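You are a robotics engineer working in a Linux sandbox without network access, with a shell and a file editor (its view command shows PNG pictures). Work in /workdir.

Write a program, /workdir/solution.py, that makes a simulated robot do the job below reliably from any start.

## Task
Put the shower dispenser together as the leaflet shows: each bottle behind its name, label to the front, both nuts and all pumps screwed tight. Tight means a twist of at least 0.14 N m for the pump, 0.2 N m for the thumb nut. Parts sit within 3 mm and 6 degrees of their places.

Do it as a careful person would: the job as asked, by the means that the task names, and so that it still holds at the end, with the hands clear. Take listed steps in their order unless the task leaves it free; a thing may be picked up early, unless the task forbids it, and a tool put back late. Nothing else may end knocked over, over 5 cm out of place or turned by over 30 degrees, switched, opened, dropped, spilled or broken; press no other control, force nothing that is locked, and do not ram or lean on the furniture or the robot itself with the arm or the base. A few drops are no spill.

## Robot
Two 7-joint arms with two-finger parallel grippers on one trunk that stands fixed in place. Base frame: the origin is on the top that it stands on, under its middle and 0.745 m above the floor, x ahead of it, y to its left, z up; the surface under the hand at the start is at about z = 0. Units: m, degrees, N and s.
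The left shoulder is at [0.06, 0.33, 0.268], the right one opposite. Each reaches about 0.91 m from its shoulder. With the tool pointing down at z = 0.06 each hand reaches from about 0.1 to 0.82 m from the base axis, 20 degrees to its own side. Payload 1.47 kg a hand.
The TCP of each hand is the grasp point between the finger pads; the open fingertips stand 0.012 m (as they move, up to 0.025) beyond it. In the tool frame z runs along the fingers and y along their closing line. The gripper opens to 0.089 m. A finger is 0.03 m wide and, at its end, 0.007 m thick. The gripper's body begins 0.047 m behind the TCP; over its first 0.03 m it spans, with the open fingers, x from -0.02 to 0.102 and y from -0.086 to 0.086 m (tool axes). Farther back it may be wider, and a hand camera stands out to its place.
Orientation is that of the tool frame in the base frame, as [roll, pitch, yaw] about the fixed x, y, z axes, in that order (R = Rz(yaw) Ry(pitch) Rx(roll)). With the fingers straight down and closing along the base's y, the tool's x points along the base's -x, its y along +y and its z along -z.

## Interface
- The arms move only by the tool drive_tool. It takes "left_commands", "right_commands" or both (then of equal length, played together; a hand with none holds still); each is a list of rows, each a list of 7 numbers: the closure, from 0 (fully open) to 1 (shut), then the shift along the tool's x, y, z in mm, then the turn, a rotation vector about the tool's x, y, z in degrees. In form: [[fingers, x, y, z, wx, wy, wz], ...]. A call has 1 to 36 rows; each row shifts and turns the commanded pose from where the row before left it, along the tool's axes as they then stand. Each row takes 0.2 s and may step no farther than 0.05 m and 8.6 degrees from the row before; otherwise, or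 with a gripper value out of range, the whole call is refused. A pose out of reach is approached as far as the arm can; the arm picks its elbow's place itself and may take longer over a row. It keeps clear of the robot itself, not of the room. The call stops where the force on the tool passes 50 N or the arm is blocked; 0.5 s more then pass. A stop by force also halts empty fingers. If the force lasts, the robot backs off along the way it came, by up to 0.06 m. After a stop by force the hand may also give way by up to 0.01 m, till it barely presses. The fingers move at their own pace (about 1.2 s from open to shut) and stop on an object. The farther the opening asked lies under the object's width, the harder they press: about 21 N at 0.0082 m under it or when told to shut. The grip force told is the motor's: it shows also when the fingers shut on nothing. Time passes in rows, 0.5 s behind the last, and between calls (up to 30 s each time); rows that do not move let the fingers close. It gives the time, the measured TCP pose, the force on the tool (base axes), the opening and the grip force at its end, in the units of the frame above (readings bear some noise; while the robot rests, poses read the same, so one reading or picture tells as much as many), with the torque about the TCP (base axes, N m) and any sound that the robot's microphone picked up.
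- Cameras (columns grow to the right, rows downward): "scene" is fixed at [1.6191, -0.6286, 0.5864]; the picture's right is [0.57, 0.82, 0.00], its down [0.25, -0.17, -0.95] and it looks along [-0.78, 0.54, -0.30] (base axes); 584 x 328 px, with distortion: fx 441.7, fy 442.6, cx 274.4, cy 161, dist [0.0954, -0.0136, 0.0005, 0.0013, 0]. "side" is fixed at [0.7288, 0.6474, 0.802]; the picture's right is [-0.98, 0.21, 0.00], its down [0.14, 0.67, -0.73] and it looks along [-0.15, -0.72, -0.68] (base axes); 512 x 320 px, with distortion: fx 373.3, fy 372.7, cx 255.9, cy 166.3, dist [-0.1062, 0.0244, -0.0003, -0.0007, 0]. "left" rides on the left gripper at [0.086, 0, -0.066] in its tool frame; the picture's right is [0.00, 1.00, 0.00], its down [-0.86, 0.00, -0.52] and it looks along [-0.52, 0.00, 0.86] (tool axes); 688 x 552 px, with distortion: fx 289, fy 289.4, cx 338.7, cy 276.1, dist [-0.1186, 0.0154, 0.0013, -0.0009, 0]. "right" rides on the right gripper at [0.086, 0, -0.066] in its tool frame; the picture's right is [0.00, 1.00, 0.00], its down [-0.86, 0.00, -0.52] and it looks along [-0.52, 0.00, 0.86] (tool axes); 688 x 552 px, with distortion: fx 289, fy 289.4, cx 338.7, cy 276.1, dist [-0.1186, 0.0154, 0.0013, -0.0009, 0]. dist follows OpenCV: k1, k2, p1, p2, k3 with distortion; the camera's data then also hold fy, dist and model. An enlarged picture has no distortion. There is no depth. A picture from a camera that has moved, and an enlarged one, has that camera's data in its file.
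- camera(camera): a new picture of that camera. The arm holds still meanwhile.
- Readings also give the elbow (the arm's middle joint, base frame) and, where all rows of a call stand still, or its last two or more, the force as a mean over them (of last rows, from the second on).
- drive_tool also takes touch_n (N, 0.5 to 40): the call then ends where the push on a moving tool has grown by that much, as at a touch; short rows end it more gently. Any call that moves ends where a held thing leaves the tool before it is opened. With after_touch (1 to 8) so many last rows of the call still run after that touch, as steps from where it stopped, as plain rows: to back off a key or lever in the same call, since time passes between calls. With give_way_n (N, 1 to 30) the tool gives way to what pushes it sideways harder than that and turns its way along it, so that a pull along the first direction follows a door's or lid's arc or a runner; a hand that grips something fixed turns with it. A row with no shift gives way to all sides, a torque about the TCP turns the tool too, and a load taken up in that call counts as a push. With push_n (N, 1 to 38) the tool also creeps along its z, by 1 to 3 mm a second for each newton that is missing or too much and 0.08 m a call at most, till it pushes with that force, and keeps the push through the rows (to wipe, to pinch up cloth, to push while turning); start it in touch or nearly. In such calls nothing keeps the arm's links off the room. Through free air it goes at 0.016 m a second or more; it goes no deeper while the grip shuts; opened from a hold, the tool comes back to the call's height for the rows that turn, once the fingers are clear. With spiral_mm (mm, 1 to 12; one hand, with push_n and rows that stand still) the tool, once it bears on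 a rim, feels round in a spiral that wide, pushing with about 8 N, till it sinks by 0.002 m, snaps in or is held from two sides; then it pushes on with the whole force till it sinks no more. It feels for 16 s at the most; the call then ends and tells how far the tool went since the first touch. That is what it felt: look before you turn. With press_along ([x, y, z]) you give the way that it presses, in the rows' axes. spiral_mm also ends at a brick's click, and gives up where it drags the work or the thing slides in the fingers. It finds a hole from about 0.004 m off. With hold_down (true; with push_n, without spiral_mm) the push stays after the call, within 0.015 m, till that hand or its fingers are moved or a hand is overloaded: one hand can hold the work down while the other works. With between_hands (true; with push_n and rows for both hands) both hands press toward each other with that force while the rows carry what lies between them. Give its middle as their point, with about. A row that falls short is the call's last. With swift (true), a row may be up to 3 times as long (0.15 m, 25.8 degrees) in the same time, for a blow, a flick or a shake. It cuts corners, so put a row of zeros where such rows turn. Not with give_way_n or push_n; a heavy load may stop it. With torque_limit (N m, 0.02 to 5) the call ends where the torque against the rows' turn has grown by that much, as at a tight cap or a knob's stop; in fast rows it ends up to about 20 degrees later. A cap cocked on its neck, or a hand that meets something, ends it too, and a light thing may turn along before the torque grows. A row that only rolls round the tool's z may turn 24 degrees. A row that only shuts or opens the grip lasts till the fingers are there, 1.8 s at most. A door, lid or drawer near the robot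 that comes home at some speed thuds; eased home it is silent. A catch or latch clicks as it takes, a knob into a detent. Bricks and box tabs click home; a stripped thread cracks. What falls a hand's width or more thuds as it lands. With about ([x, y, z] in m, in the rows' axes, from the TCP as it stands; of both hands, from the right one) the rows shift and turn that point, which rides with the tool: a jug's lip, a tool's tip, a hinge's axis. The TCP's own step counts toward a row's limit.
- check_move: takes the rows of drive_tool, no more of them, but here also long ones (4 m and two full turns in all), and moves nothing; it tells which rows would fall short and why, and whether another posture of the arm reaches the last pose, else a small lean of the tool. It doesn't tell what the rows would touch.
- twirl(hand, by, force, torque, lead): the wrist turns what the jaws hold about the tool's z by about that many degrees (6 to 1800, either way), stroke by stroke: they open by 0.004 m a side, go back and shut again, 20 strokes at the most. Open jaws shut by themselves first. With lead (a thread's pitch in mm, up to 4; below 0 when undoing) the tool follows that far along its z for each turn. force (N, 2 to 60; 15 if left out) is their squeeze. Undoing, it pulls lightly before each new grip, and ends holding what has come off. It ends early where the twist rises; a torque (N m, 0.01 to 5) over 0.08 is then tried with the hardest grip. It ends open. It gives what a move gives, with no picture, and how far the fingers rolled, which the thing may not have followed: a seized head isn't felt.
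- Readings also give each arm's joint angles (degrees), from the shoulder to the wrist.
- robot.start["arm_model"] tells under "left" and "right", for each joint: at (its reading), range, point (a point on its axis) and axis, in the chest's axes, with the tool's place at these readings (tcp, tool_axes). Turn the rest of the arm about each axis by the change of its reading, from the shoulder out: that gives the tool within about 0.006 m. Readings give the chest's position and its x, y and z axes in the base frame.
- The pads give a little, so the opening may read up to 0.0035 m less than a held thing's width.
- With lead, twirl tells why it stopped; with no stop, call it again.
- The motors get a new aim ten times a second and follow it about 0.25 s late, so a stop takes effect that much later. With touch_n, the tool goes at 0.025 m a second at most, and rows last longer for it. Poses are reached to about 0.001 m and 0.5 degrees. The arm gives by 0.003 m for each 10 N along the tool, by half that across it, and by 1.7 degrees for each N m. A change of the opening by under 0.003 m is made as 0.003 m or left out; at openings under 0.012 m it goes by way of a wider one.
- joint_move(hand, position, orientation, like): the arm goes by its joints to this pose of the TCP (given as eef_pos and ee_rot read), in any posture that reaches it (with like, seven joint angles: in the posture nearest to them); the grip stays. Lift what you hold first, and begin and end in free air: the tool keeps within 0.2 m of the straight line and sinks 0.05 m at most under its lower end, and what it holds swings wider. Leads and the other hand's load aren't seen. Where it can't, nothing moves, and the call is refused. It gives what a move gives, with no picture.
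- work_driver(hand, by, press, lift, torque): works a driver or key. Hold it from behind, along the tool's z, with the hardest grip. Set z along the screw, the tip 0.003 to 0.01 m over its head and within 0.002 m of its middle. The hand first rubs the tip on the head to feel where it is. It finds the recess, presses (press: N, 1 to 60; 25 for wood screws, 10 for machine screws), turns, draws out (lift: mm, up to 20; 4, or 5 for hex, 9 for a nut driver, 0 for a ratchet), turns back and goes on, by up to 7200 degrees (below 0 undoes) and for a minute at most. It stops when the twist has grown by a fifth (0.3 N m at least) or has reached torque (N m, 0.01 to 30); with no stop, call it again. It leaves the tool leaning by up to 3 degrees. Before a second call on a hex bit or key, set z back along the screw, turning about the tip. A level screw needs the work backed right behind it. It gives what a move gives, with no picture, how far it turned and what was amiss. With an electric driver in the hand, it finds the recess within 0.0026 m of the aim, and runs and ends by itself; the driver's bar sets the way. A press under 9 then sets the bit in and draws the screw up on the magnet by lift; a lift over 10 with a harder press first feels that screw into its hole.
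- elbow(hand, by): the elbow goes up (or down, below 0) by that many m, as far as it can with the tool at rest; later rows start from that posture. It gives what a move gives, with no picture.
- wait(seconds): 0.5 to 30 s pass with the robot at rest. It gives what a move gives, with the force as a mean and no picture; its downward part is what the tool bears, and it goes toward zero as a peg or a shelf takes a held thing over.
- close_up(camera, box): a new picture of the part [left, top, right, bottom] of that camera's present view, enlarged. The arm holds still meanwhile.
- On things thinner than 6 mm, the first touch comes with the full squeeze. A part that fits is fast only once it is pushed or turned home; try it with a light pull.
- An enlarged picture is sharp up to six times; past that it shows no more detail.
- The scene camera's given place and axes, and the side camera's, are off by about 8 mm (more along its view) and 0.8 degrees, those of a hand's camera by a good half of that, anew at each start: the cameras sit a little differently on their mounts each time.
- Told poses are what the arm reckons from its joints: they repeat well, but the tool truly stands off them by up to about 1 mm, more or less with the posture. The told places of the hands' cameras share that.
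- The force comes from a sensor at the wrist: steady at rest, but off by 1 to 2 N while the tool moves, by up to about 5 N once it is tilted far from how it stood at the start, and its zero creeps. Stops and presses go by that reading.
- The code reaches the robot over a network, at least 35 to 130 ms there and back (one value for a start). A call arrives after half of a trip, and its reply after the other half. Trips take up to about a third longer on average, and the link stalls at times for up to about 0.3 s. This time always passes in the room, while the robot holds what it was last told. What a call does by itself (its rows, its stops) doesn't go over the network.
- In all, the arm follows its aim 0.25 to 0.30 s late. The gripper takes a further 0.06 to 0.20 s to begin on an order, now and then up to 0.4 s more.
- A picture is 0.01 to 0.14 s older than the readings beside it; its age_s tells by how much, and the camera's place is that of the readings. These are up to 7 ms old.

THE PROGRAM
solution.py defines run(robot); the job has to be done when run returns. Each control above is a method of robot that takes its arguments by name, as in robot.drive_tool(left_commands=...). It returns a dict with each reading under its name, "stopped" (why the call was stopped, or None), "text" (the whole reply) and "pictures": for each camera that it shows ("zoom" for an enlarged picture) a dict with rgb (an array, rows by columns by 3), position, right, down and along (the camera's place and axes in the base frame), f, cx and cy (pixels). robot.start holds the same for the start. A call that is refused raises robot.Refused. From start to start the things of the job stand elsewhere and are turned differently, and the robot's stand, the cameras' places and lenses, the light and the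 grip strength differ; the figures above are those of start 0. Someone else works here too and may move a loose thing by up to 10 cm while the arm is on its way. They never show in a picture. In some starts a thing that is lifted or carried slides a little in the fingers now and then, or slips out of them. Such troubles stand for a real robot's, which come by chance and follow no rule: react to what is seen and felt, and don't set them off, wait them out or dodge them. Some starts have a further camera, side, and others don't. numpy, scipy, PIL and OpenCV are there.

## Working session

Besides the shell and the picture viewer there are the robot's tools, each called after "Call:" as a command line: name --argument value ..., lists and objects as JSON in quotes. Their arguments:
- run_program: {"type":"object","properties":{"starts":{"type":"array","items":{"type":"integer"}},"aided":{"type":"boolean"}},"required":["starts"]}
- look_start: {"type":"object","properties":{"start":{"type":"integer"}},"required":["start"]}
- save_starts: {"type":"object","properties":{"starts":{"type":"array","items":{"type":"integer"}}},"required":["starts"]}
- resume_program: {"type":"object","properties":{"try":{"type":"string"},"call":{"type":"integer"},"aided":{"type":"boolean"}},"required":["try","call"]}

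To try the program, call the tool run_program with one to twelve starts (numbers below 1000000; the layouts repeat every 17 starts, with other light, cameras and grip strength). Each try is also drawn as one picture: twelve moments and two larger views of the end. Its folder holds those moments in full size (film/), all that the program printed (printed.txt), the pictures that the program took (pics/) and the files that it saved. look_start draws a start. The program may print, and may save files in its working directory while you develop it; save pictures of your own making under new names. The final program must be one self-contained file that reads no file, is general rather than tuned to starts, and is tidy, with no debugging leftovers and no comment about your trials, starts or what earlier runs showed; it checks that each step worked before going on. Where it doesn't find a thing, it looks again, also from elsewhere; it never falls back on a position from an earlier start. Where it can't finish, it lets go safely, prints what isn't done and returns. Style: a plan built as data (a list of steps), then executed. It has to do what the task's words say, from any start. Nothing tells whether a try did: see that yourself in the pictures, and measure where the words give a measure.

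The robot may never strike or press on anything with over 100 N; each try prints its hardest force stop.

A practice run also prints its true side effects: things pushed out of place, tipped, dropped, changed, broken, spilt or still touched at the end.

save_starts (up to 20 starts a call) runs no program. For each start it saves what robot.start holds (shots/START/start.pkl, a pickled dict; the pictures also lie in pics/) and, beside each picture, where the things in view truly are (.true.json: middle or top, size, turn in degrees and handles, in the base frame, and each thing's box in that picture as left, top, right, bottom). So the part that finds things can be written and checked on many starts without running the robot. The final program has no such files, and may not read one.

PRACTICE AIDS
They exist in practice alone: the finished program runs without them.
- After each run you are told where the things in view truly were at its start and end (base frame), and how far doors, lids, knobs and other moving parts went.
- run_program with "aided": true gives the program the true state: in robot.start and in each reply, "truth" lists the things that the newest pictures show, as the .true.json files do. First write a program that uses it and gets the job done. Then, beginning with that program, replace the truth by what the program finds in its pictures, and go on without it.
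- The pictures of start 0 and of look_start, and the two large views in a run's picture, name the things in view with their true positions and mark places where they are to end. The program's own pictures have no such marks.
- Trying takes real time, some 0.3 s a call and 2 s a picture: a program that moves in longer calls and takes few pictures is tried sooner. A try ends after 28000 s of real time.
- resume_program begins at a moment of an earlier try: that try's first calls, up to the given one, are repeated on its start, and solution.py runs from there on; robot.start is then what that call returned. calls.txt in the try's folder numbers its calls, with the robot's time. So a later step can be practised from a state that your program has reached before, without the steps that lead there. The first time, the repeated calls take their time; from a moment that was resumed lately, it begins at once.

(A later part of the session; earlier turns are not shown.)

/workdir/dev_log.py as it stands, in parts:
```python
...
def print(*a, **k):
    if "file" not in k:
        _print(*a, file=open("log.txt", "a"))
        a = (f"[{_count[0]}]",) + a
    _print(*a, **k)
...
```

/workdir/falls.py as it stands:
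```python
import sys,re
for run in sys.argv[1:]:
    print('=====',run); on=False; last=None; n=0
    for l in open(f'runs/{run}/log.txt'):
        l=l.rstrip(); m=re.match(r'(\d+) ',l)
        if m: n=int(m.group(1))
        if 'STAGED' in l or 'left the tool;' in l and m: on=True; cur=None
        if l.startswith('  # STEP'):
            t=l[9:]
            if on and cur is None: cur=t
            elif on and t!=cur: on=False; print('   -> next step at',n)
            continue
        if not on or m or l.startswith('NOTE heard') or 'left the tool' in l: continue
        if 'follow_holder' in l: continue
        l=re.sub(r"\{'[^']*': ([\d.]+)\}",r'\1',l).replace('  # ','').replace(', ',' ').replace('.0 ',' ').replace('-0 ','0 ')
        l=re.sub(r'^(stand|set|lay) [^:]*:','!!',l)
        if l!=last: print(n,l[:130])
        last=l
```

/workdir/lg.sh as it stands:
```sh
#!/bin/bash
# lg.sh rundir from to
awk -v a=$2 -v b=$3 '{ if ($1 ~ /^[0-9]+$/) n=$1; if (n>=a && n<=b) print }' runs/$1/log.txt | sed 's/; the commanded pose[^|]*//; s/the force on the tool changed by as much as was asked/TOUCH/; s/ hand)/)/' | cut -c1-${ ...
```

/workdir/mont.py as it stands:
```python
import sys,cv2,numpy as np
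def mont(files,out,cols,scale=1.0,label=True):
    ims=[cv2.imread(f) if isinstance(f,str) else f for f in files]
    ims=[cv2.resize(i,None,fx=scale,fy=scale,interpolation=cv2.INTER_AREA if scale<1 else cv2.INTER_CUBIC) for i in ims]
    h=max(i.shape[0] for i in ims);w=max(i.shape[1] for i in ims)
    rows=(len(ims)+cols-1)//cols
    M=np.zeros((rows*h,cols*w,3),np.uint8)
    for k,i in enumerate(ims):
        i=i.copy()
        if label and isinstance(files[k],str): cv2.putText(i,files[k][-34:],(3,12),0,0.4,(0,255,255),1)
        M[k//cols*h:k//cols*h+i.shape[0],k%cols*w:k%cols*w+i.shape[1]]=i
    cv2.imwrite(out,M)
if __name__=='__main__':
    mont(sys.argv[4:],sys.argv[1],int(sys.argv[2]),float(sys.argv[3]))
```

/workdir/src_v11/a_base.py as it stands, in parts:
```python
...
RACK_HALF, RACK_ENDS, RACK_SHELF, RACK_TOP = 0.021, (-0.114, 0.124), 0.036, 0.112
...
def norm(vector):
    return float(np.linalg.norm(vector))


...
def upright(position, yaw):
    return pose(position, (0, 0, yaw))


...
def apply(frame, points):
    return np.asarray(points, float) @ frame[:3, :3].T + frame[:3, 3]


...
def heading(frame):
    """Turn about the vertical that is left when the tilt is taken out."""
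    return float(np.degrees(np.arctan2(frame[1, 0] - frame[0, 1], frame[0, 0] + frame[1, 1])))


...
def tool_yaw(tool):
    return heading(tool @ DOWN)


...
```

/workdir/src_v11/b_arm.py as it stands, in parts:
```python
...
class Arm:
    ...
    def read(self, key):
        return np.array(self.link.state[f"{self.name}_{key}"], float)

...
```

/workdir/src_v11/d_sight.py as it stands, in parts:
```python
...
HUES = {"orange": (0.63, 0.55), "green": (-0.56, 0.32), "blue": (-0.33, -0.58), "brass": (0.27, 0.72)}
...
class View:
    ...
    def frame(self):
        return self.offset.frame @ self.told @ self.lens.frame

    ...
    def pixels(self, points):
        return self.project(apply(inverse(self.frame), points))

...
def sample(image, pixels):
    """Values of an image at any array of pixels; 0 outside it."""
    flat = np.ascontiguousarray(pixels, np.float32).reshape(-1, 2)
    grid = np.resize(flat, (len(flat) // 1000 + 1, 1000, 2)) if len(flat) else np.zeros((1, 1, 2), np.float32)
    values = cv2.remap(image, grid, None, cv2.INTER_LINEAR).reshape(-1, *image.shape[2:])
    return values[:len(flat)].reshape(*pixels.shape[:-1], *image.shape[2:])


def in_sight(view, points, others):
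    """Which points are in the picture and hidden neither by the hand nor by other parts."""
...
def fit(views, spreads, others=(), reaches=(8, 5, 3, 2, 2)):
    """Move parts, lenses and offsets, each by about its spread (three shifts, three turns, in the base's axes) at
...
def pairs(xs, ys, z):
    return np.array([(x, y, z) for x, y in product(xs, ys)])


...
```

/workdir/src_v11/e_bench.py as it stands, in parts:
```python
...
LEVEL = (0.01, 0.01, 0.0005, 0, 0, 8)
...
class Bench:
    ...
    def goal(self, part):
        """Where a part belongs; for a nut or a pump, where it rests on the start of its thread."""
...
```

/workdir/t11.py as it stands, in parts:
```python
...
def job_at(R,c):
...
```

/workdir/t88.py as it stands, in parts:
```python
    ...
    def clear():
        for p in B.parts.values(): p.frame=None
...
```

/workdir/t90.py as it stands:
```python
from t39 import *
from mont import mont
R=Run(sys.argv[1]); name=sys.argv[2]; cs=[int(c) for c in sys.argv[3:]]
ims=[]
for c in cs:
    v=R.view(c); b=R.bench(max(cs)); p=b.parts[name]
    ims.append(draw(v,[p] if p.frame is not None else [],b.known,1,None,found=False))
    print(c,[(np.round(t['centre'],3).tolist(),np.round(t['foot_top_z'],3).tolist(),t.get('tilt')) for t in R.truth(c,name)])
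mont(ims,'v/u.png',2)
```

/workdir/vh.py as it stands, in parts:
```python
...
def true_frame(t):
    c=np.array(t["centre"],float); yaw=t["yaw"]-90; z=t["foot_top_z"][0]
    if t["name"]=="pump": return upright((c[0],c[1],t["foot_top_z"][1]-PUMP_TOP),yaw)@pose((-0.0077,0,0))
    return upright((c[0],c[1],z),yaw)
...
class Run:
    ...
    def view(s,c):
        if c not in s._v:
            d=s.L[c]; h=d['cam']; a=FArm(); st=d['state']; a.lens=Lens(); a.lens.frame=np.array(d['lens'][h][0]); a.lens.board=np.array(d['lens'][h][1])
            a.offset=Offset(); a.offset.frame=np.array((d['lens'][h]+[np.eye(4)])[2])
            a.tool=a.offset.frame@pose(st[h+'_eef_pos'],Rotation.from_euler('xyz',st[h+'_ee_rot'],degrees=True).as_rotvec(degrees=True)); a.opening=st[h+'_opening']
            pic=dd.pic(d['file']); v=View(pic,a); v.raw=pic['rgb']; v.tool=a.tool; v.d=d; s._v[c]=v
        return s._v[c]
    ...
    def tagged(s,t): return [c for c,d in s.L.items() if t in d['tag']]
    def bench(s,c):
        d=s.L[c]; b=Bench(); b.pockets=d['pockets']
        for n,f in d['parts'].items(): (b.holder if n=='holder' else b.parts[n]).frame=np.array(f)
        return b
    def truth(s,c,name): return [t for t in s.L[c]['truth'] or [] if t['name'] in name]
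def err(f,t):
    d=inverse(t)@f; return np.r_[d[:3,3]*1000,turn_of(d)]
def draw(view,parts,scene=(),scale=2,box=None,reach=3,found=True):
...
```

```bash
cd /workdir && python3 falls.py 050_start74 | awk '$1>=340' | head -40; python3 falls.py 050_start83 | awk '$1>=220' | uniq -f1 | head -40
```

```text
===== 050_start74
340 STAGED FALL of pump 1 [0.52 0.175 0.295]
352 find pump 1 False 0.57 None
364 find pump 1 True 0.29 ('at' [-22.2 230.4 94.3 -17.6 15.8 84.9])
380 find pump 1 True 0.36 [-0.1 0.3 -0.2 0.4 -1.2 -0.1]
380 recheck pump 2 0.92 0.92 [0.2 -0.2 -0.1 0 0 -1.6]
380 recheck pump 3 0.87 0.87 [0.5 -0.1 0.1 0 0 -1.0]
384 recheck pump 1 0.77 0.77 [0.5 -0.4 0.2 0 -0.1 -0.1]
386 !! the fingers met something on the way to the pump 1
398 find pump 1 True 0.95 ('at' [-22.3 230.1 93.6 -16.9 14.5 84.7])
414 find pump 1 True 0.79 [-0.2 0.1 0.7 -0.3 0.3 -0.8]
414 recheck pump 2 0.94 0.94 [-0.4 0.1 0 0 0 1.0]
414 recheck pump 3 0.82 0.82 [-0.6 0.1 0.1 0 0 0.9]
418 recheck pump 1 0.91 0.91 [-0.3 0.1 -0.3 -0.1 0 0.2]
420 !! the fingers met something on the way to the pump 1
432 find pump 1 True 0.94 ('at' [-22.3 230.2 93.7 -17 14.3 84.5])
448 find pump 1 True 0.19 [-0.2 0.1 0.6 0.5 0.5 0.4]
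448 recheck pump 2 0.94 0.94 [0.1 0.1 0.1 0 0 0.5]
448 recheck pump 3 0.82 0.82 [0 0 0 0 0 -0.2]
452 recheck pump 1 0.95 0.95 [-0.5 0.1 -0.3 -0.2 -0.1 -0.1]
454 !! the fingers met something on the way to the pump 1
466 find pump 1 True 0.94 ('at' [-22.2 230.2 93.2 -16.8 14.3 84.9])
482 find pump 1 True 0.19 [-0.5 0.5 1 0.1 0.6 -1.6]
482 recheck pump 2 0.94 0.94 [0 -0.1 -0.1 0 0 0.0]
482 recheck pump 3 0.82 0.82 [0 -0.1 0 0 0 0.1]
486 recheck pump 1 0.77 0.77 [0.8 -1 0.2 -0.1 -0.1 0.7]
488 !! the fingers met something on the way to the pump 1
500 find pump 1 True 0.95 ('at' [-22.2 230.3 93.4 -17.1 14.3 84.6])
516 find pump 1 True 0.82 [-0.5 0.4 1.1 0.7 0 0.5]
516 recheck pump 2 0.95 0.95 [0.1 -0.1 0 0 0 -0.3]
516 recheck pump 3 0.81 0.81 [0.1 -0.1 0 0 0 -0.1]
520 recheck pump 1 0.92 0.92 [-0.5 0 -0.3 -0.1 0 -0.0]
522 !! the fingers met something on the way to the pump 1
534 find pump 1 True 0.94 ('at' [-22.4 230.2 93.5 -17 14.4 84.5])
550 find pump 1 True 0.79 [-0.3 0.1 0.8 0.4 0.3 0.3]
550 recheck pump 2 0.94 0.94 [-0.1 0.1 0.1 0 0 0.4]
550 recheck pump 3 0.81 0.81 [0 0.3 0.1 0 0 0.2]
554 recheck pump 1 0.81 0.81 [0.8 -0.6 0.3 0 -0.1 -0.0]
556 !! the fingers met something on the way to the pump 1
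557 GAVE UP set pump 1 on its thread
===== 050_start83
226 STAGED FALL of pump 1 [0.386 0.04 0.297]
238 find pump 1 True 0.27 ('at' [-70.5 176.1 16.9 -90 -21.5 51.6])
250 find pump 1 False 0.23 None
262 find pump 1 True 0.46 ('at' [-70.2 176 17 -90.7 -17.4 57.2])
274 find pump 1 False 0.27 None
288 find pump 1 False 0.14 None
302 find pump 1 True 0.3 ('at' [-70.4 176.7 18.4 -94.5 -10.4 62.7])
314 find pump 1 False 0.24 None
314 !! the pump 1 is not to be found
326 find pump 1 True 0.29 ('at' [-70.6 176.1 16.8 -90.2 -21.7 51.6])
338 find pump 1 False 0.26 None
350 find pump 1 True 0.31 ('at' [-70.2 176.3 16.7 -91.1 -16.7 57.5])
362 find pump 1 False 0.3 None
376 find pump 1 False 0.15 None
390 find pump 1 True 0.52 ('at' [-70.5 176.3 17.9 -93.6 -14.7 59.1])
402 find pump 1 False 0.22 None
402 !! the pump 1 is not to be found
414 find pump 1 True 0.22 ('at' [-70.4 176.1 16.8 -90.1 -21.4 51.5])
426 find pump 1 False 0.19 None
438 find pump 1 True 0.1 ('at' [-70.3 176.1 17.1 -91.3 -18.2 56.3])
450 find pump 1 False 0.18 None
464 find pump 1 False 0.13 None
478 find pump 1 True 0.35 ('at' [-70.5 176.4 18.1 -94.5 -10.2 62.6])
490 find pump 1 False 0.29 None
490 !! the pump 1 is not to be found
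502 find pump 1 True 0.45 ('at' [-70.4 176.1 17 -90.6 -21.6 51.6])
514 find pump 1 False 0.32 None
526 find pump 1 True 0.1 ('at' [-70.3 176.1 16.9 -91.1 -17 57.5])
538 find pump 1 False 0.27 None
552 find pump 1 False 0.15 None
566 find pump 1 True 0.53 ('at' [-70.5 176.4 18 -94.4 -9.4 63.5])
578 find pump 1 False 0.18 None
578 !! the pump 1 is not to be found
590 find pump 1 True 0.34 ('at' [-70.6 176.2 16.8 -90.2 -21.5 51.6])
602 find pump 1 False 0.19 None
614 find pump 1 True 0.4 ('at' [-70.4 176.2 17 -91.5 -18.3 56.2])
626 find pump 1 False 0.32 None
640 find pump 1 False 0.33 None
654 find pump 1 True 0.29 ('at' [-70.3 176.5 18.5 -94.4 -13.1 60.4])
```

```bash
cd /workdir && ./lg.sh 050_start74 383 386 200; ./lg.sh 050_start74 419 420 200; ./lg.sh 050_start74 453 454 200;  ./lg.sh 050_start74 487 488 200; ./lg.sh 050_start74 555 556 200; python3 t90.py 050_start74 "pump 1" 370 376 384 418; cp v/u.png v/u1.png; python3 - <<'E'
import cv2
im=cv2.imread('/workdir/v/u1.png'); cv2.imwrite('/workdir/v/u1.png',cv2.resize(im,None,fx=.75,fy=.75,interpolation=cv2.INTER_AREA))
E
```

```text
383 676 l drive 5  [0.5622, 0.2249, 0.2082] [178.5, 0.2, 41.0] F [-0.1, -0.1, 1.4] M [0.02, -0.02, 0.01] op 0.048 0.0 j [12, 0, 1, 52] 
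384 camera left take<fit_part
  # recheck pump 1 0.77 {'pump 1': 0.77} [0.5, -0.4, 0.2, 0.0, -0.1, -0.1]
385 677 l drive 2  [0.563, 0.2247, 0.2034] [178.5, 0.2, 41.0] F [-0.1, 0.2, 1.4] M [-0.02, -0.01, 0.01] op 0.048 0.2 j [12, 0, 1, 52] 
386 681 l drive 15 {'touch_n': 5.0} [0.5639, 0.2235, 0.145] [178.6, 0.2, 41.0] F [-1.1, -0.3, 2.5] M [0.05, 0.02, 0.04] op 0.048 0.8 j [12, 0, 1, 52] stopped in row 14 (left): TOUCH
set pump 1 on its thread: the fingers met something on the way to the pump 1
419 733 l drive 2  [0.5609, 0.2264, 0.2041] [-177.1, -0.4, -139.5] F [0.2, 0.2, 1.3] M [-0.01, 0.04, 0.0] op 0.0488 0.0 j [2, 9, 1, -129] 
420 736 l drive 16 {'touch_n': 5.0} [0.5624, 0.2238, 0.1456] [-177.2, -0.4, -139.4] F [-1.2, 0.2, 2.2] M [0.06, 0.0, 0.04] op 0.0488 0.2 j [3, 9, 0, -128] stopped in row 15 (left): TOUCH
set pump 1 on its thread: the fingers met something on the way to the pump 1
453 785 l drive 2  [0.5613, 0.2257, 0.2028] [-177.9, -0.3, -138.4] F [0.1, -0.2, 1.1] M [0.04, 0.02, 0.01] op 0.0488 0.0 j [15, -4, 2, -129] 
454 789 l drive 15 {'touch_n': 5.0} [0.5628, 0.2238, 0.1453] [-178.1, -0.3, -138.8] F [-1.0, 0.2, 2.2] M [0.02, 0.02, 0.03] op 0.0488 0.4 j [10, 2, 1, -128] stopped in row 14 (left): TOUCH
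set pump 1 on its thread: the fingers met something on the way to the pump 1
487 838 l drive 2  [0.5617, 0.226, 0.2037] [177.6, 0.3, 40.4] F [0.2, 0.2, 1.6] M [-0.02, 0.04, 0.0] op 0.0488 0.0 j [12, -1, 2, 50] 
488 841 l drive 15 {'touch_n': 5.0} [0.5634, 0.2236, 0.1454] [177.7, 0.3, 40.4] F [-0.5, -0.1, 2.6] M [0.03, 0.05, 0.02] op 0.0488 0.4 j [12, -1, 2, 50] stopped in row 14 (left): TOUCH
set pump 1 on its thread: the fingers met something on the way to the pump 1
555 945 l drive 2  [0.5626, 0.2248, 0.2041] [178.1, 0.6, 41.2] F [0.0, -0.1, 1.6] M [0.03, 0.01, 0.01] op 0.0488 0.0 j [13, -2, 2, 51] 
556 949 l drive 16 {'touch_n': 5.0} [0.5631, 0.2228, 0.1454] [178.2, 0.6, 41.2] F [-1.0, 0.0, 2.7] M [0.06, 0.02, 0.04] op 0.0488 0.3 j [13, -2, 2, 51] stopped in row 15 (left): TOUCH
set pump 1 on its thread: the fingers met something on the way to the pump 1Traceback (most recent call last):
  File "/workdir/t90.py", line 6, in <module>
    v=R.view(c); b=R.bench(max(cs)); p=b.parts[name]
  File "/workdir/vh.py", line 17, in view
    d=s.L[c]; h=d['cam']; a=FArm(); st=d['state']; a.lens=Lens(); a.lens.frame=np.array(d['lens'][h][0]); a.lens.board=np.array(d['lens'][h][1])
      ~~~^^^
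KeyError: 370
```

View /workdir/v/u1.png

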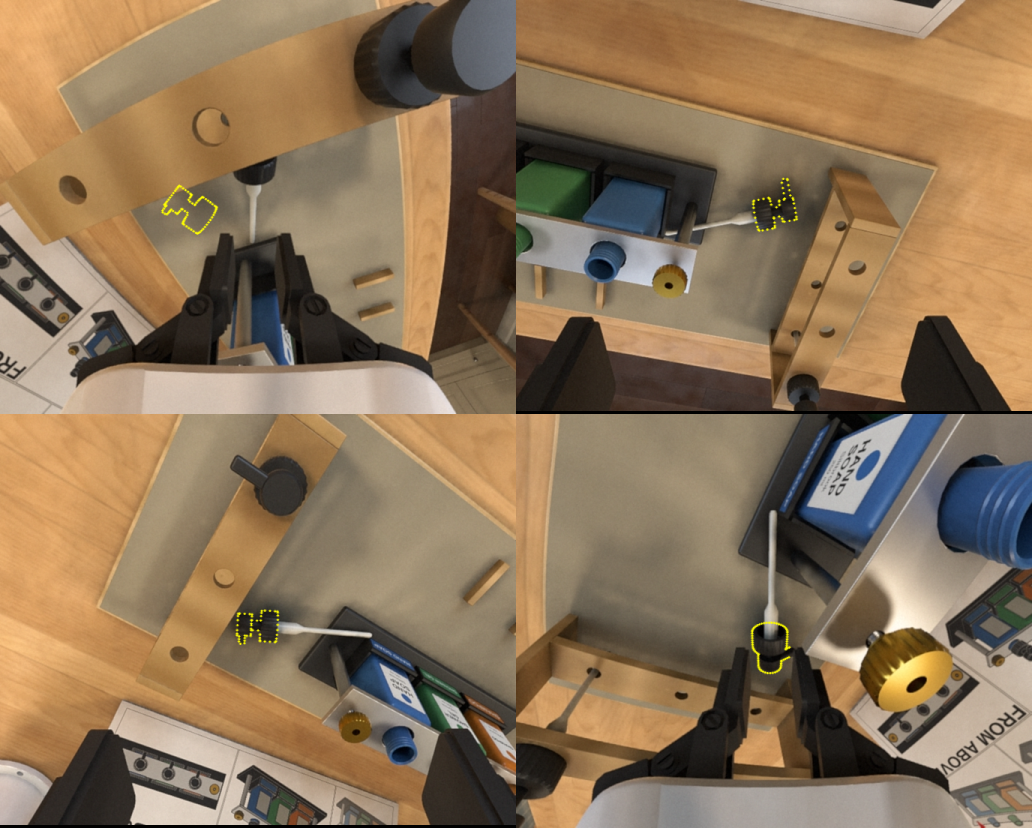

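```bash
cd /workdir && cat > t90.py <<'E'
from t39 import *
from mont import mont
ims=[]
for spec in sys.argv[1:]:
    run,name,cs=spec.split(':'); R=Run(run); cs=[min(R.L,key=lambda k:abs(k-int(c))) for c in cs.split(',')]
    J=job_at(R,max(cs)); b=J.bench; p=b.parts[name]
    for c in cs:
        v=R.view(c)
        ims.append(draw(v,[b.rack]+[p]*(p.frame is not None),b.scene,1,None,found=False))
    print(run,cs,[(np.round(t['centre'],3).tolist(),t.get('tilt')) for t in R.truth(c,name)])
mont(ims,'v/u.png',2 if len(ims)<5 else 3,.75 if len(ims)<5 else .65)
E
python3 t90.py "050_start74:pump 1:371,384" "050_start83:pump 1:232,238,242,250"
```

```text
050_start74 [371, 384] [([0.695, 0.15, 0.091], 0), ([0.642, 0.203, 0.091], 0), ([0.557, 0.214, 0.072], 22)]
050_start83 [232, 238, 242, 250] [([0.345, 0.27, 0.091], 0), ([0.292, 0.217, 0.091], 0), ([0.311, 0.072, 0.023], 90)]
```

View /workdir/v/u.png

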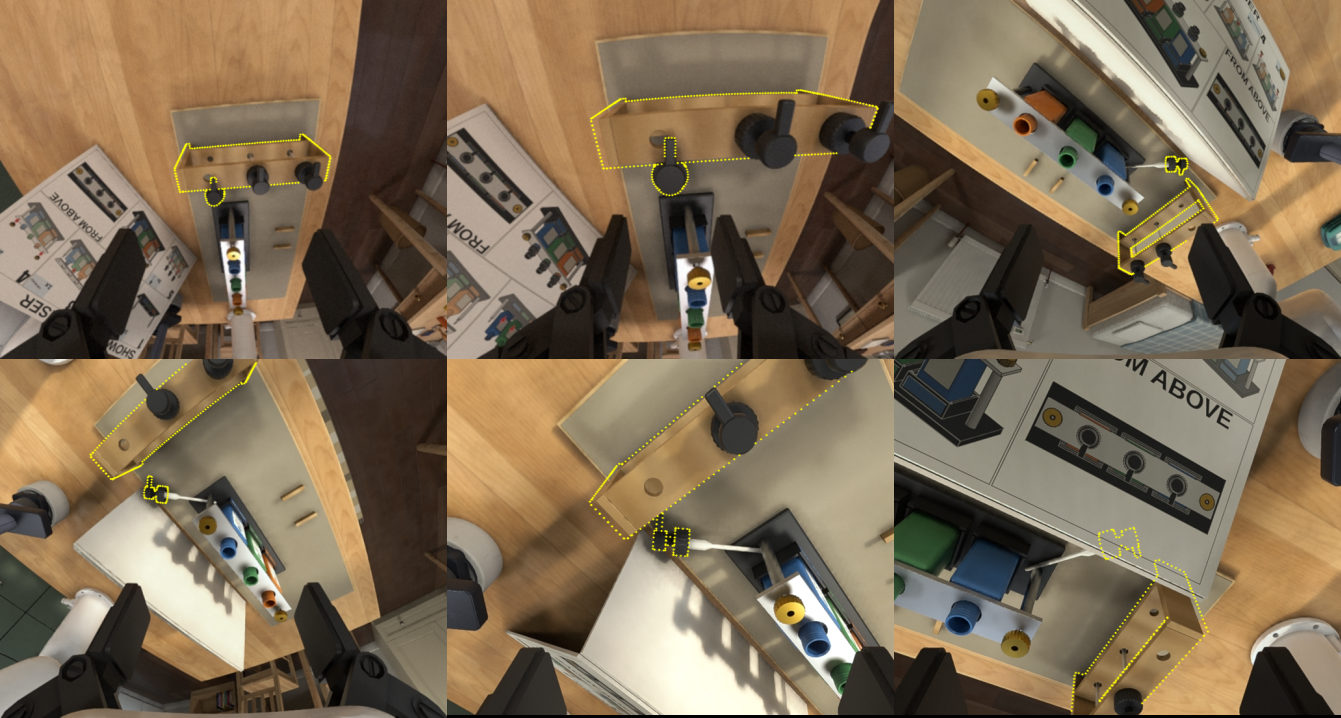

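```bash
cd /workdir && cat > t91.py <<'E'
import glob,re,collections
C=collections.Counter(); M=collections.Counter(); n=0
for f in sorted(glob.glob('runs/0*/log.txt')):
    t=open(f).read()
    if 'STAGED' in t or int(f[5:8]) in (22,23,24,26,28,29,30,31,32,33,34,35,38,39,40,41,43,44,45,47,50): continue
    n+=1; step=''; out=[]
    L=t.split('\n')
    for i,l in enumerate(L):
        if l.startswith('  # STEP'): step=l[9:]
        kind=next((k for k in ('bottle','bar','nut','pump') if k in step),'')
        if re.match(r'(stand|set|lay|screw) [^:]*:',l):
            nxt=next((x for x in L[i:] if x.startswith('  # find') and 'True' in x),'')
            what='slip' if ('left the tool' in l or 'slipped' in l) else 'moved' if 'not where' in l else l.split(':')[1][:40]
            C[kind,what]+=1; out.append(f"{kind}/{what}"+(re.sub(r'.*\(.at., ','',nxt).replace(', ',' ') if kind=='pump' else ''))
    if out: print(f[5:-8],'pumps' if 'pump 3 tight' in t else '',out)
print(n,C)
E
python3 t91.py; python3 falls.py 050_start44 | awk '$1>=300' | head -60
```

```text
016_start1 pumps ['/ the right hand did not arrive', '/ the right hand did not arrive', '/ the right hand did not arrive']
017_start1  ['/ the right hand did not arrive']
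019_start18  ['/slip']
019_start19  ['/slip']
019_start8  ['/slip']
025_start22 pumps ['nut/ thumb nut 1 is not seen on its thread']
025_start23 pumps ['bottle/slip', 'bar/slip', 'nut/slip']
025_start31 pumps ['nut/ the fingers did not close on the thumb ']
027_start36 pumps ['nut/ thumb nut 1 is not seen on its thread', 'pump/ the fingers met something on the way to[119.3 270.4 112.1 0.0 -0.0 89.9])']
027_start40 pumps ['nut/slip']
037_start48 pumps ['nut/ the fingers did not close on the thumb ']
037_start52 pumps ['nut/slip']
042_start60 pumps ['bar/ the locking bar does not sit as it shou']
042_start61 pumps ['bottle/slip', 'bottle/moved', 'bottle/slip', 'bottle/slip', 'bottle/slip']
042_start62 pumps ['bottle/slip', 'bar/slip']
046_start111 pumps ['bottle/slip', 'nut/ the fingers did not close on the thumb ']
046_start113 pumps ['nut/ the fingers did not close on the thumb ']
048_start128 pumps ['bottle/slip', 'nut/slip']
048_start97 pumps ['nut/slip']
049_start122  ['bottle/slip', 'bottle/slip']
049_start131  ['bottle/slip', 'nut/ the fingers did not close on the thumb ', 'nut/slip', 'nut/slip']
049_start48  ['nut/moved']
83 Counter({('bottle', 'slip'): 11, ('nut', 'slip'): 7, ('nut', ' the fingers did not close on the thumb '): 5, ('', ' the right hand did not arrive'): 4, ('', 'slip'): 3, ('nut', ' thumb nut 1 is not seen on its thread'): 2, ('bar', 'slip'): 2, ('pump', ' the fingers met something on the way to'): 1, ('bar', ' the locking bar does not sit as it shou'): 1, ('bottle', 'moved'): 1, ('nut', 'moved'): 1})
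===== 050_start44
310 find pump 2 True 0.32 ('at' [91 36.4 16.5 87.5 23.3 -38.2])
328 find pump 2 True 0.17 [-1.1 1 0.1 0.4 1.1 0.5]
332 recheck pump 2 0.74 0.74 [0.4 0.2 -0.9 0.2 0.1 -0.0]
338 in_fingers pump 2 None 0.47 [0.5 -0.5 -0.1 0.2 -0.1 -0.0]
353 find pump 2 True 0.45 ('at' [104.7 -106.3 16.9 81.2 37.7 -7.2])
369 find pump 2 True 0.27 [-0.9 0.9 -0.6 0.2 1.3 -9.2]
374 recheck pump 2 0.5 0.5 [0.2 0.1 0.5 -0.3 0.8 0.1]
384 in_fingers pump 2 None 0.41 [-1.9 1.8 -0.5 -1.5 -1.4 -0.0]
406 find pump 2 True 0.61 ('at' [0 -0.2 137.3 0 0 -27.3])
422 find pump 2 True 0.16 [-0.1 0.1 1 0 0 0.1]
428 recheck pump 2 0.85 0.85 [1.1 0 0 0 0 3.6]
436 in_fingers pump 2 None 0.14 [-1.3 -0.8 -1.1 -0.1 0.3 0.1]
440 in_fingers pump 2 None 0.18 [-0.3 0.3 0.2 -0.2 0.3 0.1]
440 follow_neck shower gel bottle None 0.55 [0.3 0.4 0 0 0 -0.0]
445 recheck pump 2 0.87 0.87 [0.5 0.4 0 0 0 0.5]
456 STAGED FALL of pump 3 [0.47 0.047 0.298]
468 find pump 3 False 0.36 None
480 find pump 3 False 0.31 None
494 find pump 3 False 0.29 None
508 find pump 3 True 0.35 ('at' [63 108.8 16.6 81.9 35.4 -8.7])
524 find pump 3 True 0.05 [-0.4 0.3 -0.2 0.4 0.5 -8.9]
528 recheck pump 3 0.44 0.44 [0 0 -0.2 0 -0.1 0.0]
534 in_fingers pump 3 None 0.52 [0 -0.6 -1.4 -0.2 -0.3 0.1]
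549 find pump 3 True 0.87 ('at' [160.6 130.3 16.4 92.8 -11.6 -56.2])
565 find pump 3 True 0.18 [-0.6 0.8 -0.2 -1.9 -0.6 -0.2]
570 recheck pump 3 0.64 0.64 [0.3 0.1 0.1 -0.2 0.5 -0.0]
580 in_fingers pump 3 None 0.15 [1 -0.7 -0.8 0.1 0.1 0.1]
599 find pump 3 True 0.88 ('at' [-0.5 71.3 137.2 0 0 -28.5])
615 find pump 3 True 0.19 [0.1 0.1 0.7 0 0 0.2]
619 recheck pump 3 0.81 0.81 [1.2 -0.4 0 0 0 3.4]
627 in_fingers pump 3 None 0.09 [-1.2 -0.6 -0.5 0 0.2 0.1]
631 in_fingers pump 3 None 0.15 [0.1 0.3 0 0.2 0.4 0.1]
631 follow_neck hand soap bottle None 0.58 [0.4 1 0 0 0 -0.0]
636 recheck pump 3 0.79 0.79 [0.9 -1.2 -0.1 0 0 0.2]
```

```bash
cd /workdir && cat > t92.py <<'E'
from vh import *
R=Run('050_start44')
for name,a,b in (('pump 2',400,447),('pump 3',595,640)):
  for c in R.L:
    if a<=c<=b and ('look_around' not in R.L[c]['tag'] or c in (422,615)):
        B=R.bench(c); p=B.parts[name]
        if p.frame is None: continue
        ts=R.truth(c,name); 
        if not ts: continue
        t=min(ts,key=lambda t:norm(np.array(t['centre'][:2])-p.frame[:2,3]))
        print(c,R.L[c]['cam'],R.L[c]['tag'],'est',round(heading(p.frame),1),'true',t['yaw']-90,t.get('tilt'),'tool',round(tool_yaw(R.view(c).tool),1),'goal',round(heading(B.goal(p)),1),'holder',round(heading(B.holder.frame),1), err(p.frame,true_frame(t))[:3])
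E
python3 t92.py; ./lg.sh 050_start44 428 444 210
```

```text
422 right look_from<look_around est -27.2 true -28.0 0 tool -179.2 goal -2.0 holder 0.0 [ 0.7 -0.8 -0.2]
428 left take<fit_part est -27.1 true -28.0 0 tool -27.4 goal -2.0 holder 0.0 [ 0.6 -0.7  0.8]
436 left look_at_load<seat est -2.2 true -8.0 0 tool -2.4 goal -2.0 holder 0.0 [ 1.3 -0.   0.1]
440 left look_at_load<seat est -1.7 true -8.0 1 tool -2.0 goal -2.0 holder 0.0 [ 0.1 -1.  -1.2]
445 left check<fit_part est -2.0 true -8.0 0 tool -2.5 goal -2.0 holder 0.0 [ 0.1 -0.5  0.1]
615 left look_from<look_around est -28.5 true -28.0 0 tool 108.8 goal -2.0 holder 0.0 [-0.5  0.  -0.2]
619 left take<fit_part est -28.2 true -28.0 0 tool -28.2 goal -2.0 holder 0.0 [-0.4  0.1  0.5]
627 left look_at_load<seat est -2.4 true -9.0 0 tool -2.6 goal -2.0 holder 0.0 [1.5 0.2 0.1]
631 left look_at_load<seat est -2.0 true -9.0 1 tool -2.3 goal -2.0 holder -0.0 [ 0.  -0.5 -0.7]
636 left check<fit_part est -2.0 true -9.0 0 tool -2.3 goal -2.0 holder -0.0 [ 0.2 -0.   0.5]
428 camera left take<fit_part
  # recheck pump 2 0.85 {'pump 2': 0.85} [1.1, -0.0, 0.0, 0.0, 0.0, 3.6]
429 768 l drive 2  [0.4654, -0.0307, 0.2443] [179.9, -0.1, -23.7] F [0.4, 0.4, 0.1] M [-0.05, 0.06, 0.0] op 0.0488 0.1 j [40, 2, 0, 18] 
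430 772 l drive 16 {'touch_n': 5.0} [0.4658, -0.031, 0.1736] [179.9, -0.1, -23.7] F [0.2, 0.3, -0.1] M [-0.05, 0.02, 0.0] op 0.0488 0.1 j [40, 2, -1, 18] 
431 773 l drive 1  [0.4658, -0.0311, 0.1736] [179.9, -0.1, -23.7] F [0.3, 0.3, 0.3] M [-0.03, 0.03, 0.0] op 0.0328 21.9 j [40, 2, -1, 18] 
432 774 l drive 9 {'torque_limit': 0.1} [0.466, -0.031, 0.1736] [179.9, -0.1, -18.1] F [0.4, 0.5, 0.0] M [-0.07, 0.01, 0.01] op 0.0324 21.7 j [40, 1, 0, 24] stopped in row 4 (left): the torque grew by the amoun
433 780 l drive 29  [0.4659, -0.0313, 0.1838] [179.9, -0.1, -18.1] F [0.5, 0.3, -0.4] M [-0.04, 0.08, -0.01] op 0.0324 21.7 j [40, 2, 0, 24] 
434 783 l drive 10  [0.4661, -0.0304, 0.2992] [179.9, -0.1, -18.1] F [0.3, 0.4, -0.4] M [-0.04, 0.05, -0.01] op 0.0324 22.4 j [40, 2, 0, 24] 
435 785 l drive 4  [0.465, -0.0305, 0.2979] [179.9, -0.1, -2.4] F [0.3, 0.5, 0.0] M [-0.07, 0.03, 0.0] op 0.0324 21.9 j [41, 1, 0, 39] 
436 camera left look_at_load<seat
  # in_fingers pump 2 None {'pump 2': 0.14} [-1.3, -0.8, -1.1, -0.1, 0.3, 0.1]
  # follow_holder holder None {'holder': 0.95} [-0.0, -0.1, 0.0, -0.0, 0.0, -0.0]
437 786 l drive 2  [0.4666, -0.0305, 0.2884] [180.0, -0.5, -2.4] F [0.5, 0.7, 0.1] M [-0.1, 0.06, 0.0] op 0.0324 21.9 j [41, 1, -1, 40] 
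438 788 l drive 6 {'touch_n': 2.0} [0.4662, -0.0306, 0.2657] [-179.9, -0.5, -2.5] F [0.1, 0.5, -0.1] M [-0.06, 0.01, -0.01] op 0.0324 22.2 j [41, 1, -1, 40] 
439 791 l drive 12 {'touch_n': 5.0} [0.4668, -0.0307, 0.2138] [-179.9, -0.5, -2.0] F [0.2, 0.2, -0.3] M [-0.03, 0.02, -0.01] op 0.0324 21.8 j [41, 1, -1, 40] 
440 camera left look_at_load<seat
  # in_fingers pump 2 None {'pump 2': 0.18} [-0.3, 0.3, 0.2, -0.2, 0.3, 0.1]
  # follow_neck shower gel bottle None {'shower gel bottle': 0.55} [0.3, 0.4, 0.0, -0.0, 0.0, -0.0]
441 792 l drive 4  [0.4669, -0.03, 0.186] [-179.9, -0.5, -2.0] F [0.3, 0.5, -0.2] M [-0.06, 0.05, 0.0] op 0.0324 21.8 j [40, 1, -1, 40] 
442 795 l drive 7 {'touch_n': 3.0} [0.4669, -0.0305, 0.1737] [-179.9, -0.5, -2.4] F [-0.1, 0.2, 0.6] M [0.01, 0.04, -0.01] op 0.0324 21.8 j [40, 2, -1, 40] stopped in row 7 (left): TOUCH
443 796 l drive 1  [0.468, -0.0303, 0.1737] [-179.9, -0.5, -2.5] F [0.5, 0.2, 0.2] M [-0.02, 0.06, 0.0] op 0.0437 0.0 j [40, 1, -1, 40] 
444 797 l drive 3  [0.4666, -0.0305, 0.2342] [-179.8, -0.8, -2.5] F [0.4, 0.2, 0.2] M [-0.02, 0.05, -0.01] op 0.0437 0.1 j [40, 2, -1, 40] 
```

```bash
cd /workdir && cat > t93.py <<'E'
from t39 import *
np.set_printoptions(precision=2)
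for run in ['050_start65','050_start74','050_start83','050_start38','050_start39','050_start41','050_start42','050_start44','048_start114','048_start125','048_start131','048_start134','048_start129']:
    R=Run(run); c=R.tagged('take')[0]; J=job_at(R,c); B=J.bench; out=[]
    for v in [R.view(k) for k in R.L if k<c][-8:-4]:
        pts=apply(B.rack.frame,pairs((-.018,.018),(-.1,-.04,.04,.11),RACK_TOP)); s=in_sight(v,pts,B.known)
        if not s.any(): continue
        r,g,b=(sample(v.rgb,v.pixels(pts[s]))/v.lens.board).T; l=(r+g+b)/3+.05
        out.append([np.median((r-g)/l),np.median((g-b)/l)])
    print(run,np.array(out).ravel())
E
python3 t93.py
```

```text
050_start65 [0.16 0.21 0.13 0.16 0.12 0.12 0.17 0.2 ]
050_start74 [0.14 0.18 0.15 0.2  0.12 0.15 0.16 0.21]
050_start83 [0.15 0.21 0.14 0.19 0.14 0.19 0.15 0.19]
050_start38 [0.16 0.21 0.14 0.17 0.15 0.22]
050_start39 [0.19 0.22 0.17 0.17 0.16 0.15 0.2  0.24]
050_start41 [0.16 0.21 0.17 0.2  0.15 0.19 0.16 0.2 ]
050_start42 [0.16 0.2  0.14 0.15 0.16 0.18 0.14 0.17]
050_start44 [0.15 0.21 0.17 0.27 0.15 0.22 0.15 0.22]
048_start114 [0.15 0.21 0.14 0.17 0.16 0.2  0.14 0.15]
048_start125 [0.16 0.19 0.17 0.22 0.17 0.18 0.19 0.22]
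048_start131 [0.15 0.19 0.15 0.2  0.14 0.14 0.2  0.26]
048_start134 [0.15 0.19 0.13 0.17 0.16 0.21]
048_start129 [0.17 0.19 0.14 0.16 0.17 0.22 0.15 0.18]
```

```bash
cd /workdir && cat > t93.py <<'E'
from t39 import *
HUES['wood']=(0.16,0.2)
rng=np.random.default_rng(0)
for run in ['050_start65','050_start74','050_start83','050_start38','050_start39','050_start41','050_start42','050_start44','048_start128','048_start97']:
    R=Run(run); ks=[k for k in R.L if 'look_around' in R.L[k]['tag'] and 'zoom' not in R.L[k]['cams'] and k>R.tagged('take')[0]]
    groups=[ks[i:i+4] for i in range(0,len(ks)-3,4)]
    groups=groups[::len(groups)//5+1]
    for g in groups:
        J=job_at(R,g[-1]); B=J.bench; vs=[R.view(k) for k in g]; out=[]
        for i in range(3):
            t=replace(B.rack,frame=B.rack.frame@upright((*rng.normal(size=2)*.008*(i>0),0),rng.normal()*3*(i>0)))
            m=fit(vs,{t:LEVEL},B.known,reaches=(12,8,5,3,2))[t]; e=err(t.frame,B.rack.frame)
            out.append(f"{m:.2f} {e[[0,1,5]]}")
        print(run,g[0],*out,sep=' | ')
    R._v.clear()
E
python3 t93.py
```

```text
050_start65 | 68 | 0.30 [ 5.1 -4.6  0.1] | 0.30 [ 5.2 -4.6  0.1] | 0.30 [ 5.7 -4.5  0.1]
050_start65 | 208 | 0.27 [ 4.8 -3.9  0.1] | 0.27 [ 3.8 -4.  -0.4] | 0.27 [ 4.5 -4.  -0.1]
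050_start65 | 398 | 0.35 [1.7 1.8 1.3] | 0.35 [1.7 1.8 1.3] | 0.35 [1.7 1.8 1.3]
050_start65 | 478 | 0.41 [1.5 1.1 0.8] | 0.41 [1.5 1.1 0.7] | 0.41 [1.6 1.2 0.8]
050_start65 | 578 | 0.32 [1.6 2.2 1.2] | 0.32 [1.6 2.2 1.2] | 0.32 [1.7 2.2 1.2]
050_start74 | 100 | 0.30 [ 4.  -4.7  0.5] | 0.29 [ 4.5 -4.4  0.7] | 0.30 [ 3.8 -4.8  0.4]
050_start74 | 303 | 0.35 [ 0.7 -4.6 -0.6] | 0.35 [ 0.7 -4.6 -0.6] | 0.35 [ 0.7 -4.6 -0.6]
050_start74 | 435 | 0.37 [-0.2 -4.7  0.2] | 0.36 [-0.2 -4.7  0.3] | 0.36 [-0.3 -4.7  0.2]
050_start74 | 569 | 0.35 [ 0.5 -5.   0.5] | 0.35 [ 0.5 -4.9  0.5] | 0.19 [ 0.1 23.8  0.5]
050_start74 | 683 | 0.35 [-0.4 -4.5  0.2] | 0.35 [-0.5 -4.5  0.2] | 0.36 [-0.4 -4.5  0.2]
050_start83 | 117 | 0.36 [ 1.5 -4.5 -0.2] | 0.36 [ 1.5 -4.5 -0.2] | 0.36 [ 1.5 -4.5 -0.2]
050_start83 | 341 | 0.37 [ 1.8 -5.   0.1] | 0.37 [ 1.8 -5.   0.2] | 0.37 [ 1.8 -5.   0.1]
050_start83 | 496 | 0.42 [ 1.2 -5.5  0.1] | 0.42 [ 1.2 -5.5  0.1] | 0.42 [ 1.1 -5.5  0.2]
050_start83 | 651 | 0.26 [ 0.5 -3.9 -0. ] | 0.26 [ 0.5 -3.9 -0. ] | 0.27 [ 0.5 -3.9 -0.1]
050_start83 | 835 | 0.32 [-0.6 -5.6 -0.7] | 0.32 [-0.6 -5.6 -0.7] | 0.32 [-0.6 -5.6 -0.7]
050_start38 | 130 | 0.28 [ 0.7 -5.  -0.1] | 0.28 [ 0.7 -5.  -0.1] | 0.28 [ 0.7 -5.  -0.1]
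050_start38 | 254 | 0.29 [ 2.8 -4.5  0.1] | 0.29 [ 2.8 -4.6  0.2] | 0.29 [ 2.8 -4.5  0.1]
050_start38 | 418 | 0.34 [ 2.7 -4.6  0.1] | 0.34 [ 2.8 -4.7  0. ] | 0.35 [ 2.7 -4.6  0.1]
050_start38 | 513 | 0.33 [ 2.4 -4.6  0. ] | 0.33 [ 2.4 -4.6 -0. ] | 0.33 [ 2.4 -4.5  0. ]
050_start39 | 83 | 0.37 [ 3.3 -4.8 -0.1] | 0.36 [ 3.3 -4.8 -0.1] | 0.36 [ 3.3 -4.9 -0.1]
050_start39 | 246 | 0.30 [ 2.7 -4.7 -0.3] | 0.30 [ 2.6 -4.6 -0.4] | 0.31 [ 2.5 -4.5 -0.5]
050_start39 | 385 | 0.30 [ 0.6 -4.8 -0.6] | 0.30 [ 0.6 -4.8 -0.6] | 0.30 [ 0.7 -4.8 -0.6]
050_start39 | 512 | 0.30 [ 0.8 -3.5 -0.3] | 0.30 [ 0.8 -3.6 -0.4] | 0.31 [ 0.8 -3.6 -0.4]
050_start41 | 79 | 0.34 [ 4.1 -5.3  0.2] | 0.20 [ 4.1 13.8  0.2] | 0.34 [ 4.1 -5.4  0.2]
050_start41 | 267 | 0.33 [ 1.1 -5.3  0.5] | 0.11 [18.  -8.6 -9. ] | 0.33 [ 1.1 -5.2  0.5]
050_start41 | 366 | 0.38 [ 1.1 -5.  -0.8] | 0.37 [ 1.  -5.  -0.8] | 0.37 [ 1.  -5.  -0.7]
050_start41 | 537 | 0.30 [ 0.5 -5.2 -0.7] | 0.19 [  1.2 -25.    0. ] | 0.30 [ 0.6 -5.2 -0.7]
050_start41 | 640 | 0.36 [ 1.8 -5.4  0.1] | 0.18 [ 1.7 14.1  0.2] | 0.36 [ 1.8 -5.4  0.1]
050_start42 | 68 | 0.37 [ 4.2 -5.3  0. ] | 0.37 [ 4.2 -5.3  0. ] | 0.37 [ 4.1 -5.1  0. ]
050_start42 | 178 | 0.40 [ 2.1 -5.4  0.6] | 0.40 [ 2.1 -5.3  0.6] | 0.41 [ 2.1 -5.4  0.6]
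050_start42 | 275 | 0.32 [ 0.7 -4.8 -0.1] | 0.33 [ 0.6 -4.8 -0. ] | 0.34 [ 0.7 -4.8 -0.1]
050_start42 | 379 | 0.34 [ 1.1 -4.8 -0.2] | 0.33 [ 1.1 -4.7 -0.2] | 0.34 [ 1.1 -4.8 -0.2]
050_start42 | 458 | 0.41 [ 1.6 -5.7  0.1] | 0.41 [ 1.6 -5.7  0.1] | 0.41 [ 1.6 -5.7  0.1]
050_start44 | 129 | 0.36 [ 1.  -4.4 -0. ] | 0.37 [ 1.  -4.4 -0. ] | 0.05 [-28.2  -3.5  -2.3]
050_start44 | 253 | 0.37 [ 1.1 -5.1 -0. ] | 0.38 [ 1.1 -5.1  0. ] | 0.37 [ 1.2 -5.1  0. ]
050_start44 | 397 | 0.49 [ 1.6 -4.6  0.1] | 0.49 [ 1.6 -4.6  0.1] | 0.48 [ 1.6 -4.6  0.1]
050_start44 | 499 | 0.39 [ 1.  -5.5  0. ] | 0.39 [ 1.  -5.5  0. ] | 0.39 [ 1.  -5.5  0. ]
050_start44 | 602 | 0.40 [ 1.5 -5.7  0.1] | 0.40 [ 1.5 -5.8  0.2] | 0.41 [ 1.4 -5.8  0.1]
048_start128 | 68 | 0.33 [ 4.9 -3.9 -0.6] | 0.33 [ 4.2 -4.  -0.8] | 0.33 [ 5.4 -3.8 -0.7]
048_start128 | 153 | 0.38 [ 3.3 -4.8 -0. ] | 0.38 [ 3.4 -4.8 -0.1] | 0.38 [ 3.3 -4.7 -0. ]
048_start128 | 165 | 0.39 [ 3.2 -4.7  0.1] | 0.39 [ 3.2 -4.7  0.1] | 0.39 [ 3.2 -4.7  0.1]
048_start128 | 453 | 0.41 [ 2.3 -5.2 -0.2] | 0.42 [ 2.3 -5.2 -0.2] | 0.42 [ 2.3 -5.2 -0.2]
048_start97 | 128 | 0.33 [ 0.8 -4.2 -0.2] | 0.33 [ 0.7 -4.3 -0.2] | 0.33 [ 0.7 -4.3 -0.2]
048_start97 | 140 | 0.32 [ 0.1 -5.2 -0.6] | 0.32 [ 0.1 -5.2 -0.5] | 0.32 [ 0.  -5.2 -0.6]
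048_start97 | 437 | 0.33 [ 3.  -5.3  0.4] | 0.33 [ 3.1 -5.4  0.4] | 0.21 [ 3.5 -1.7 -0.1]
```

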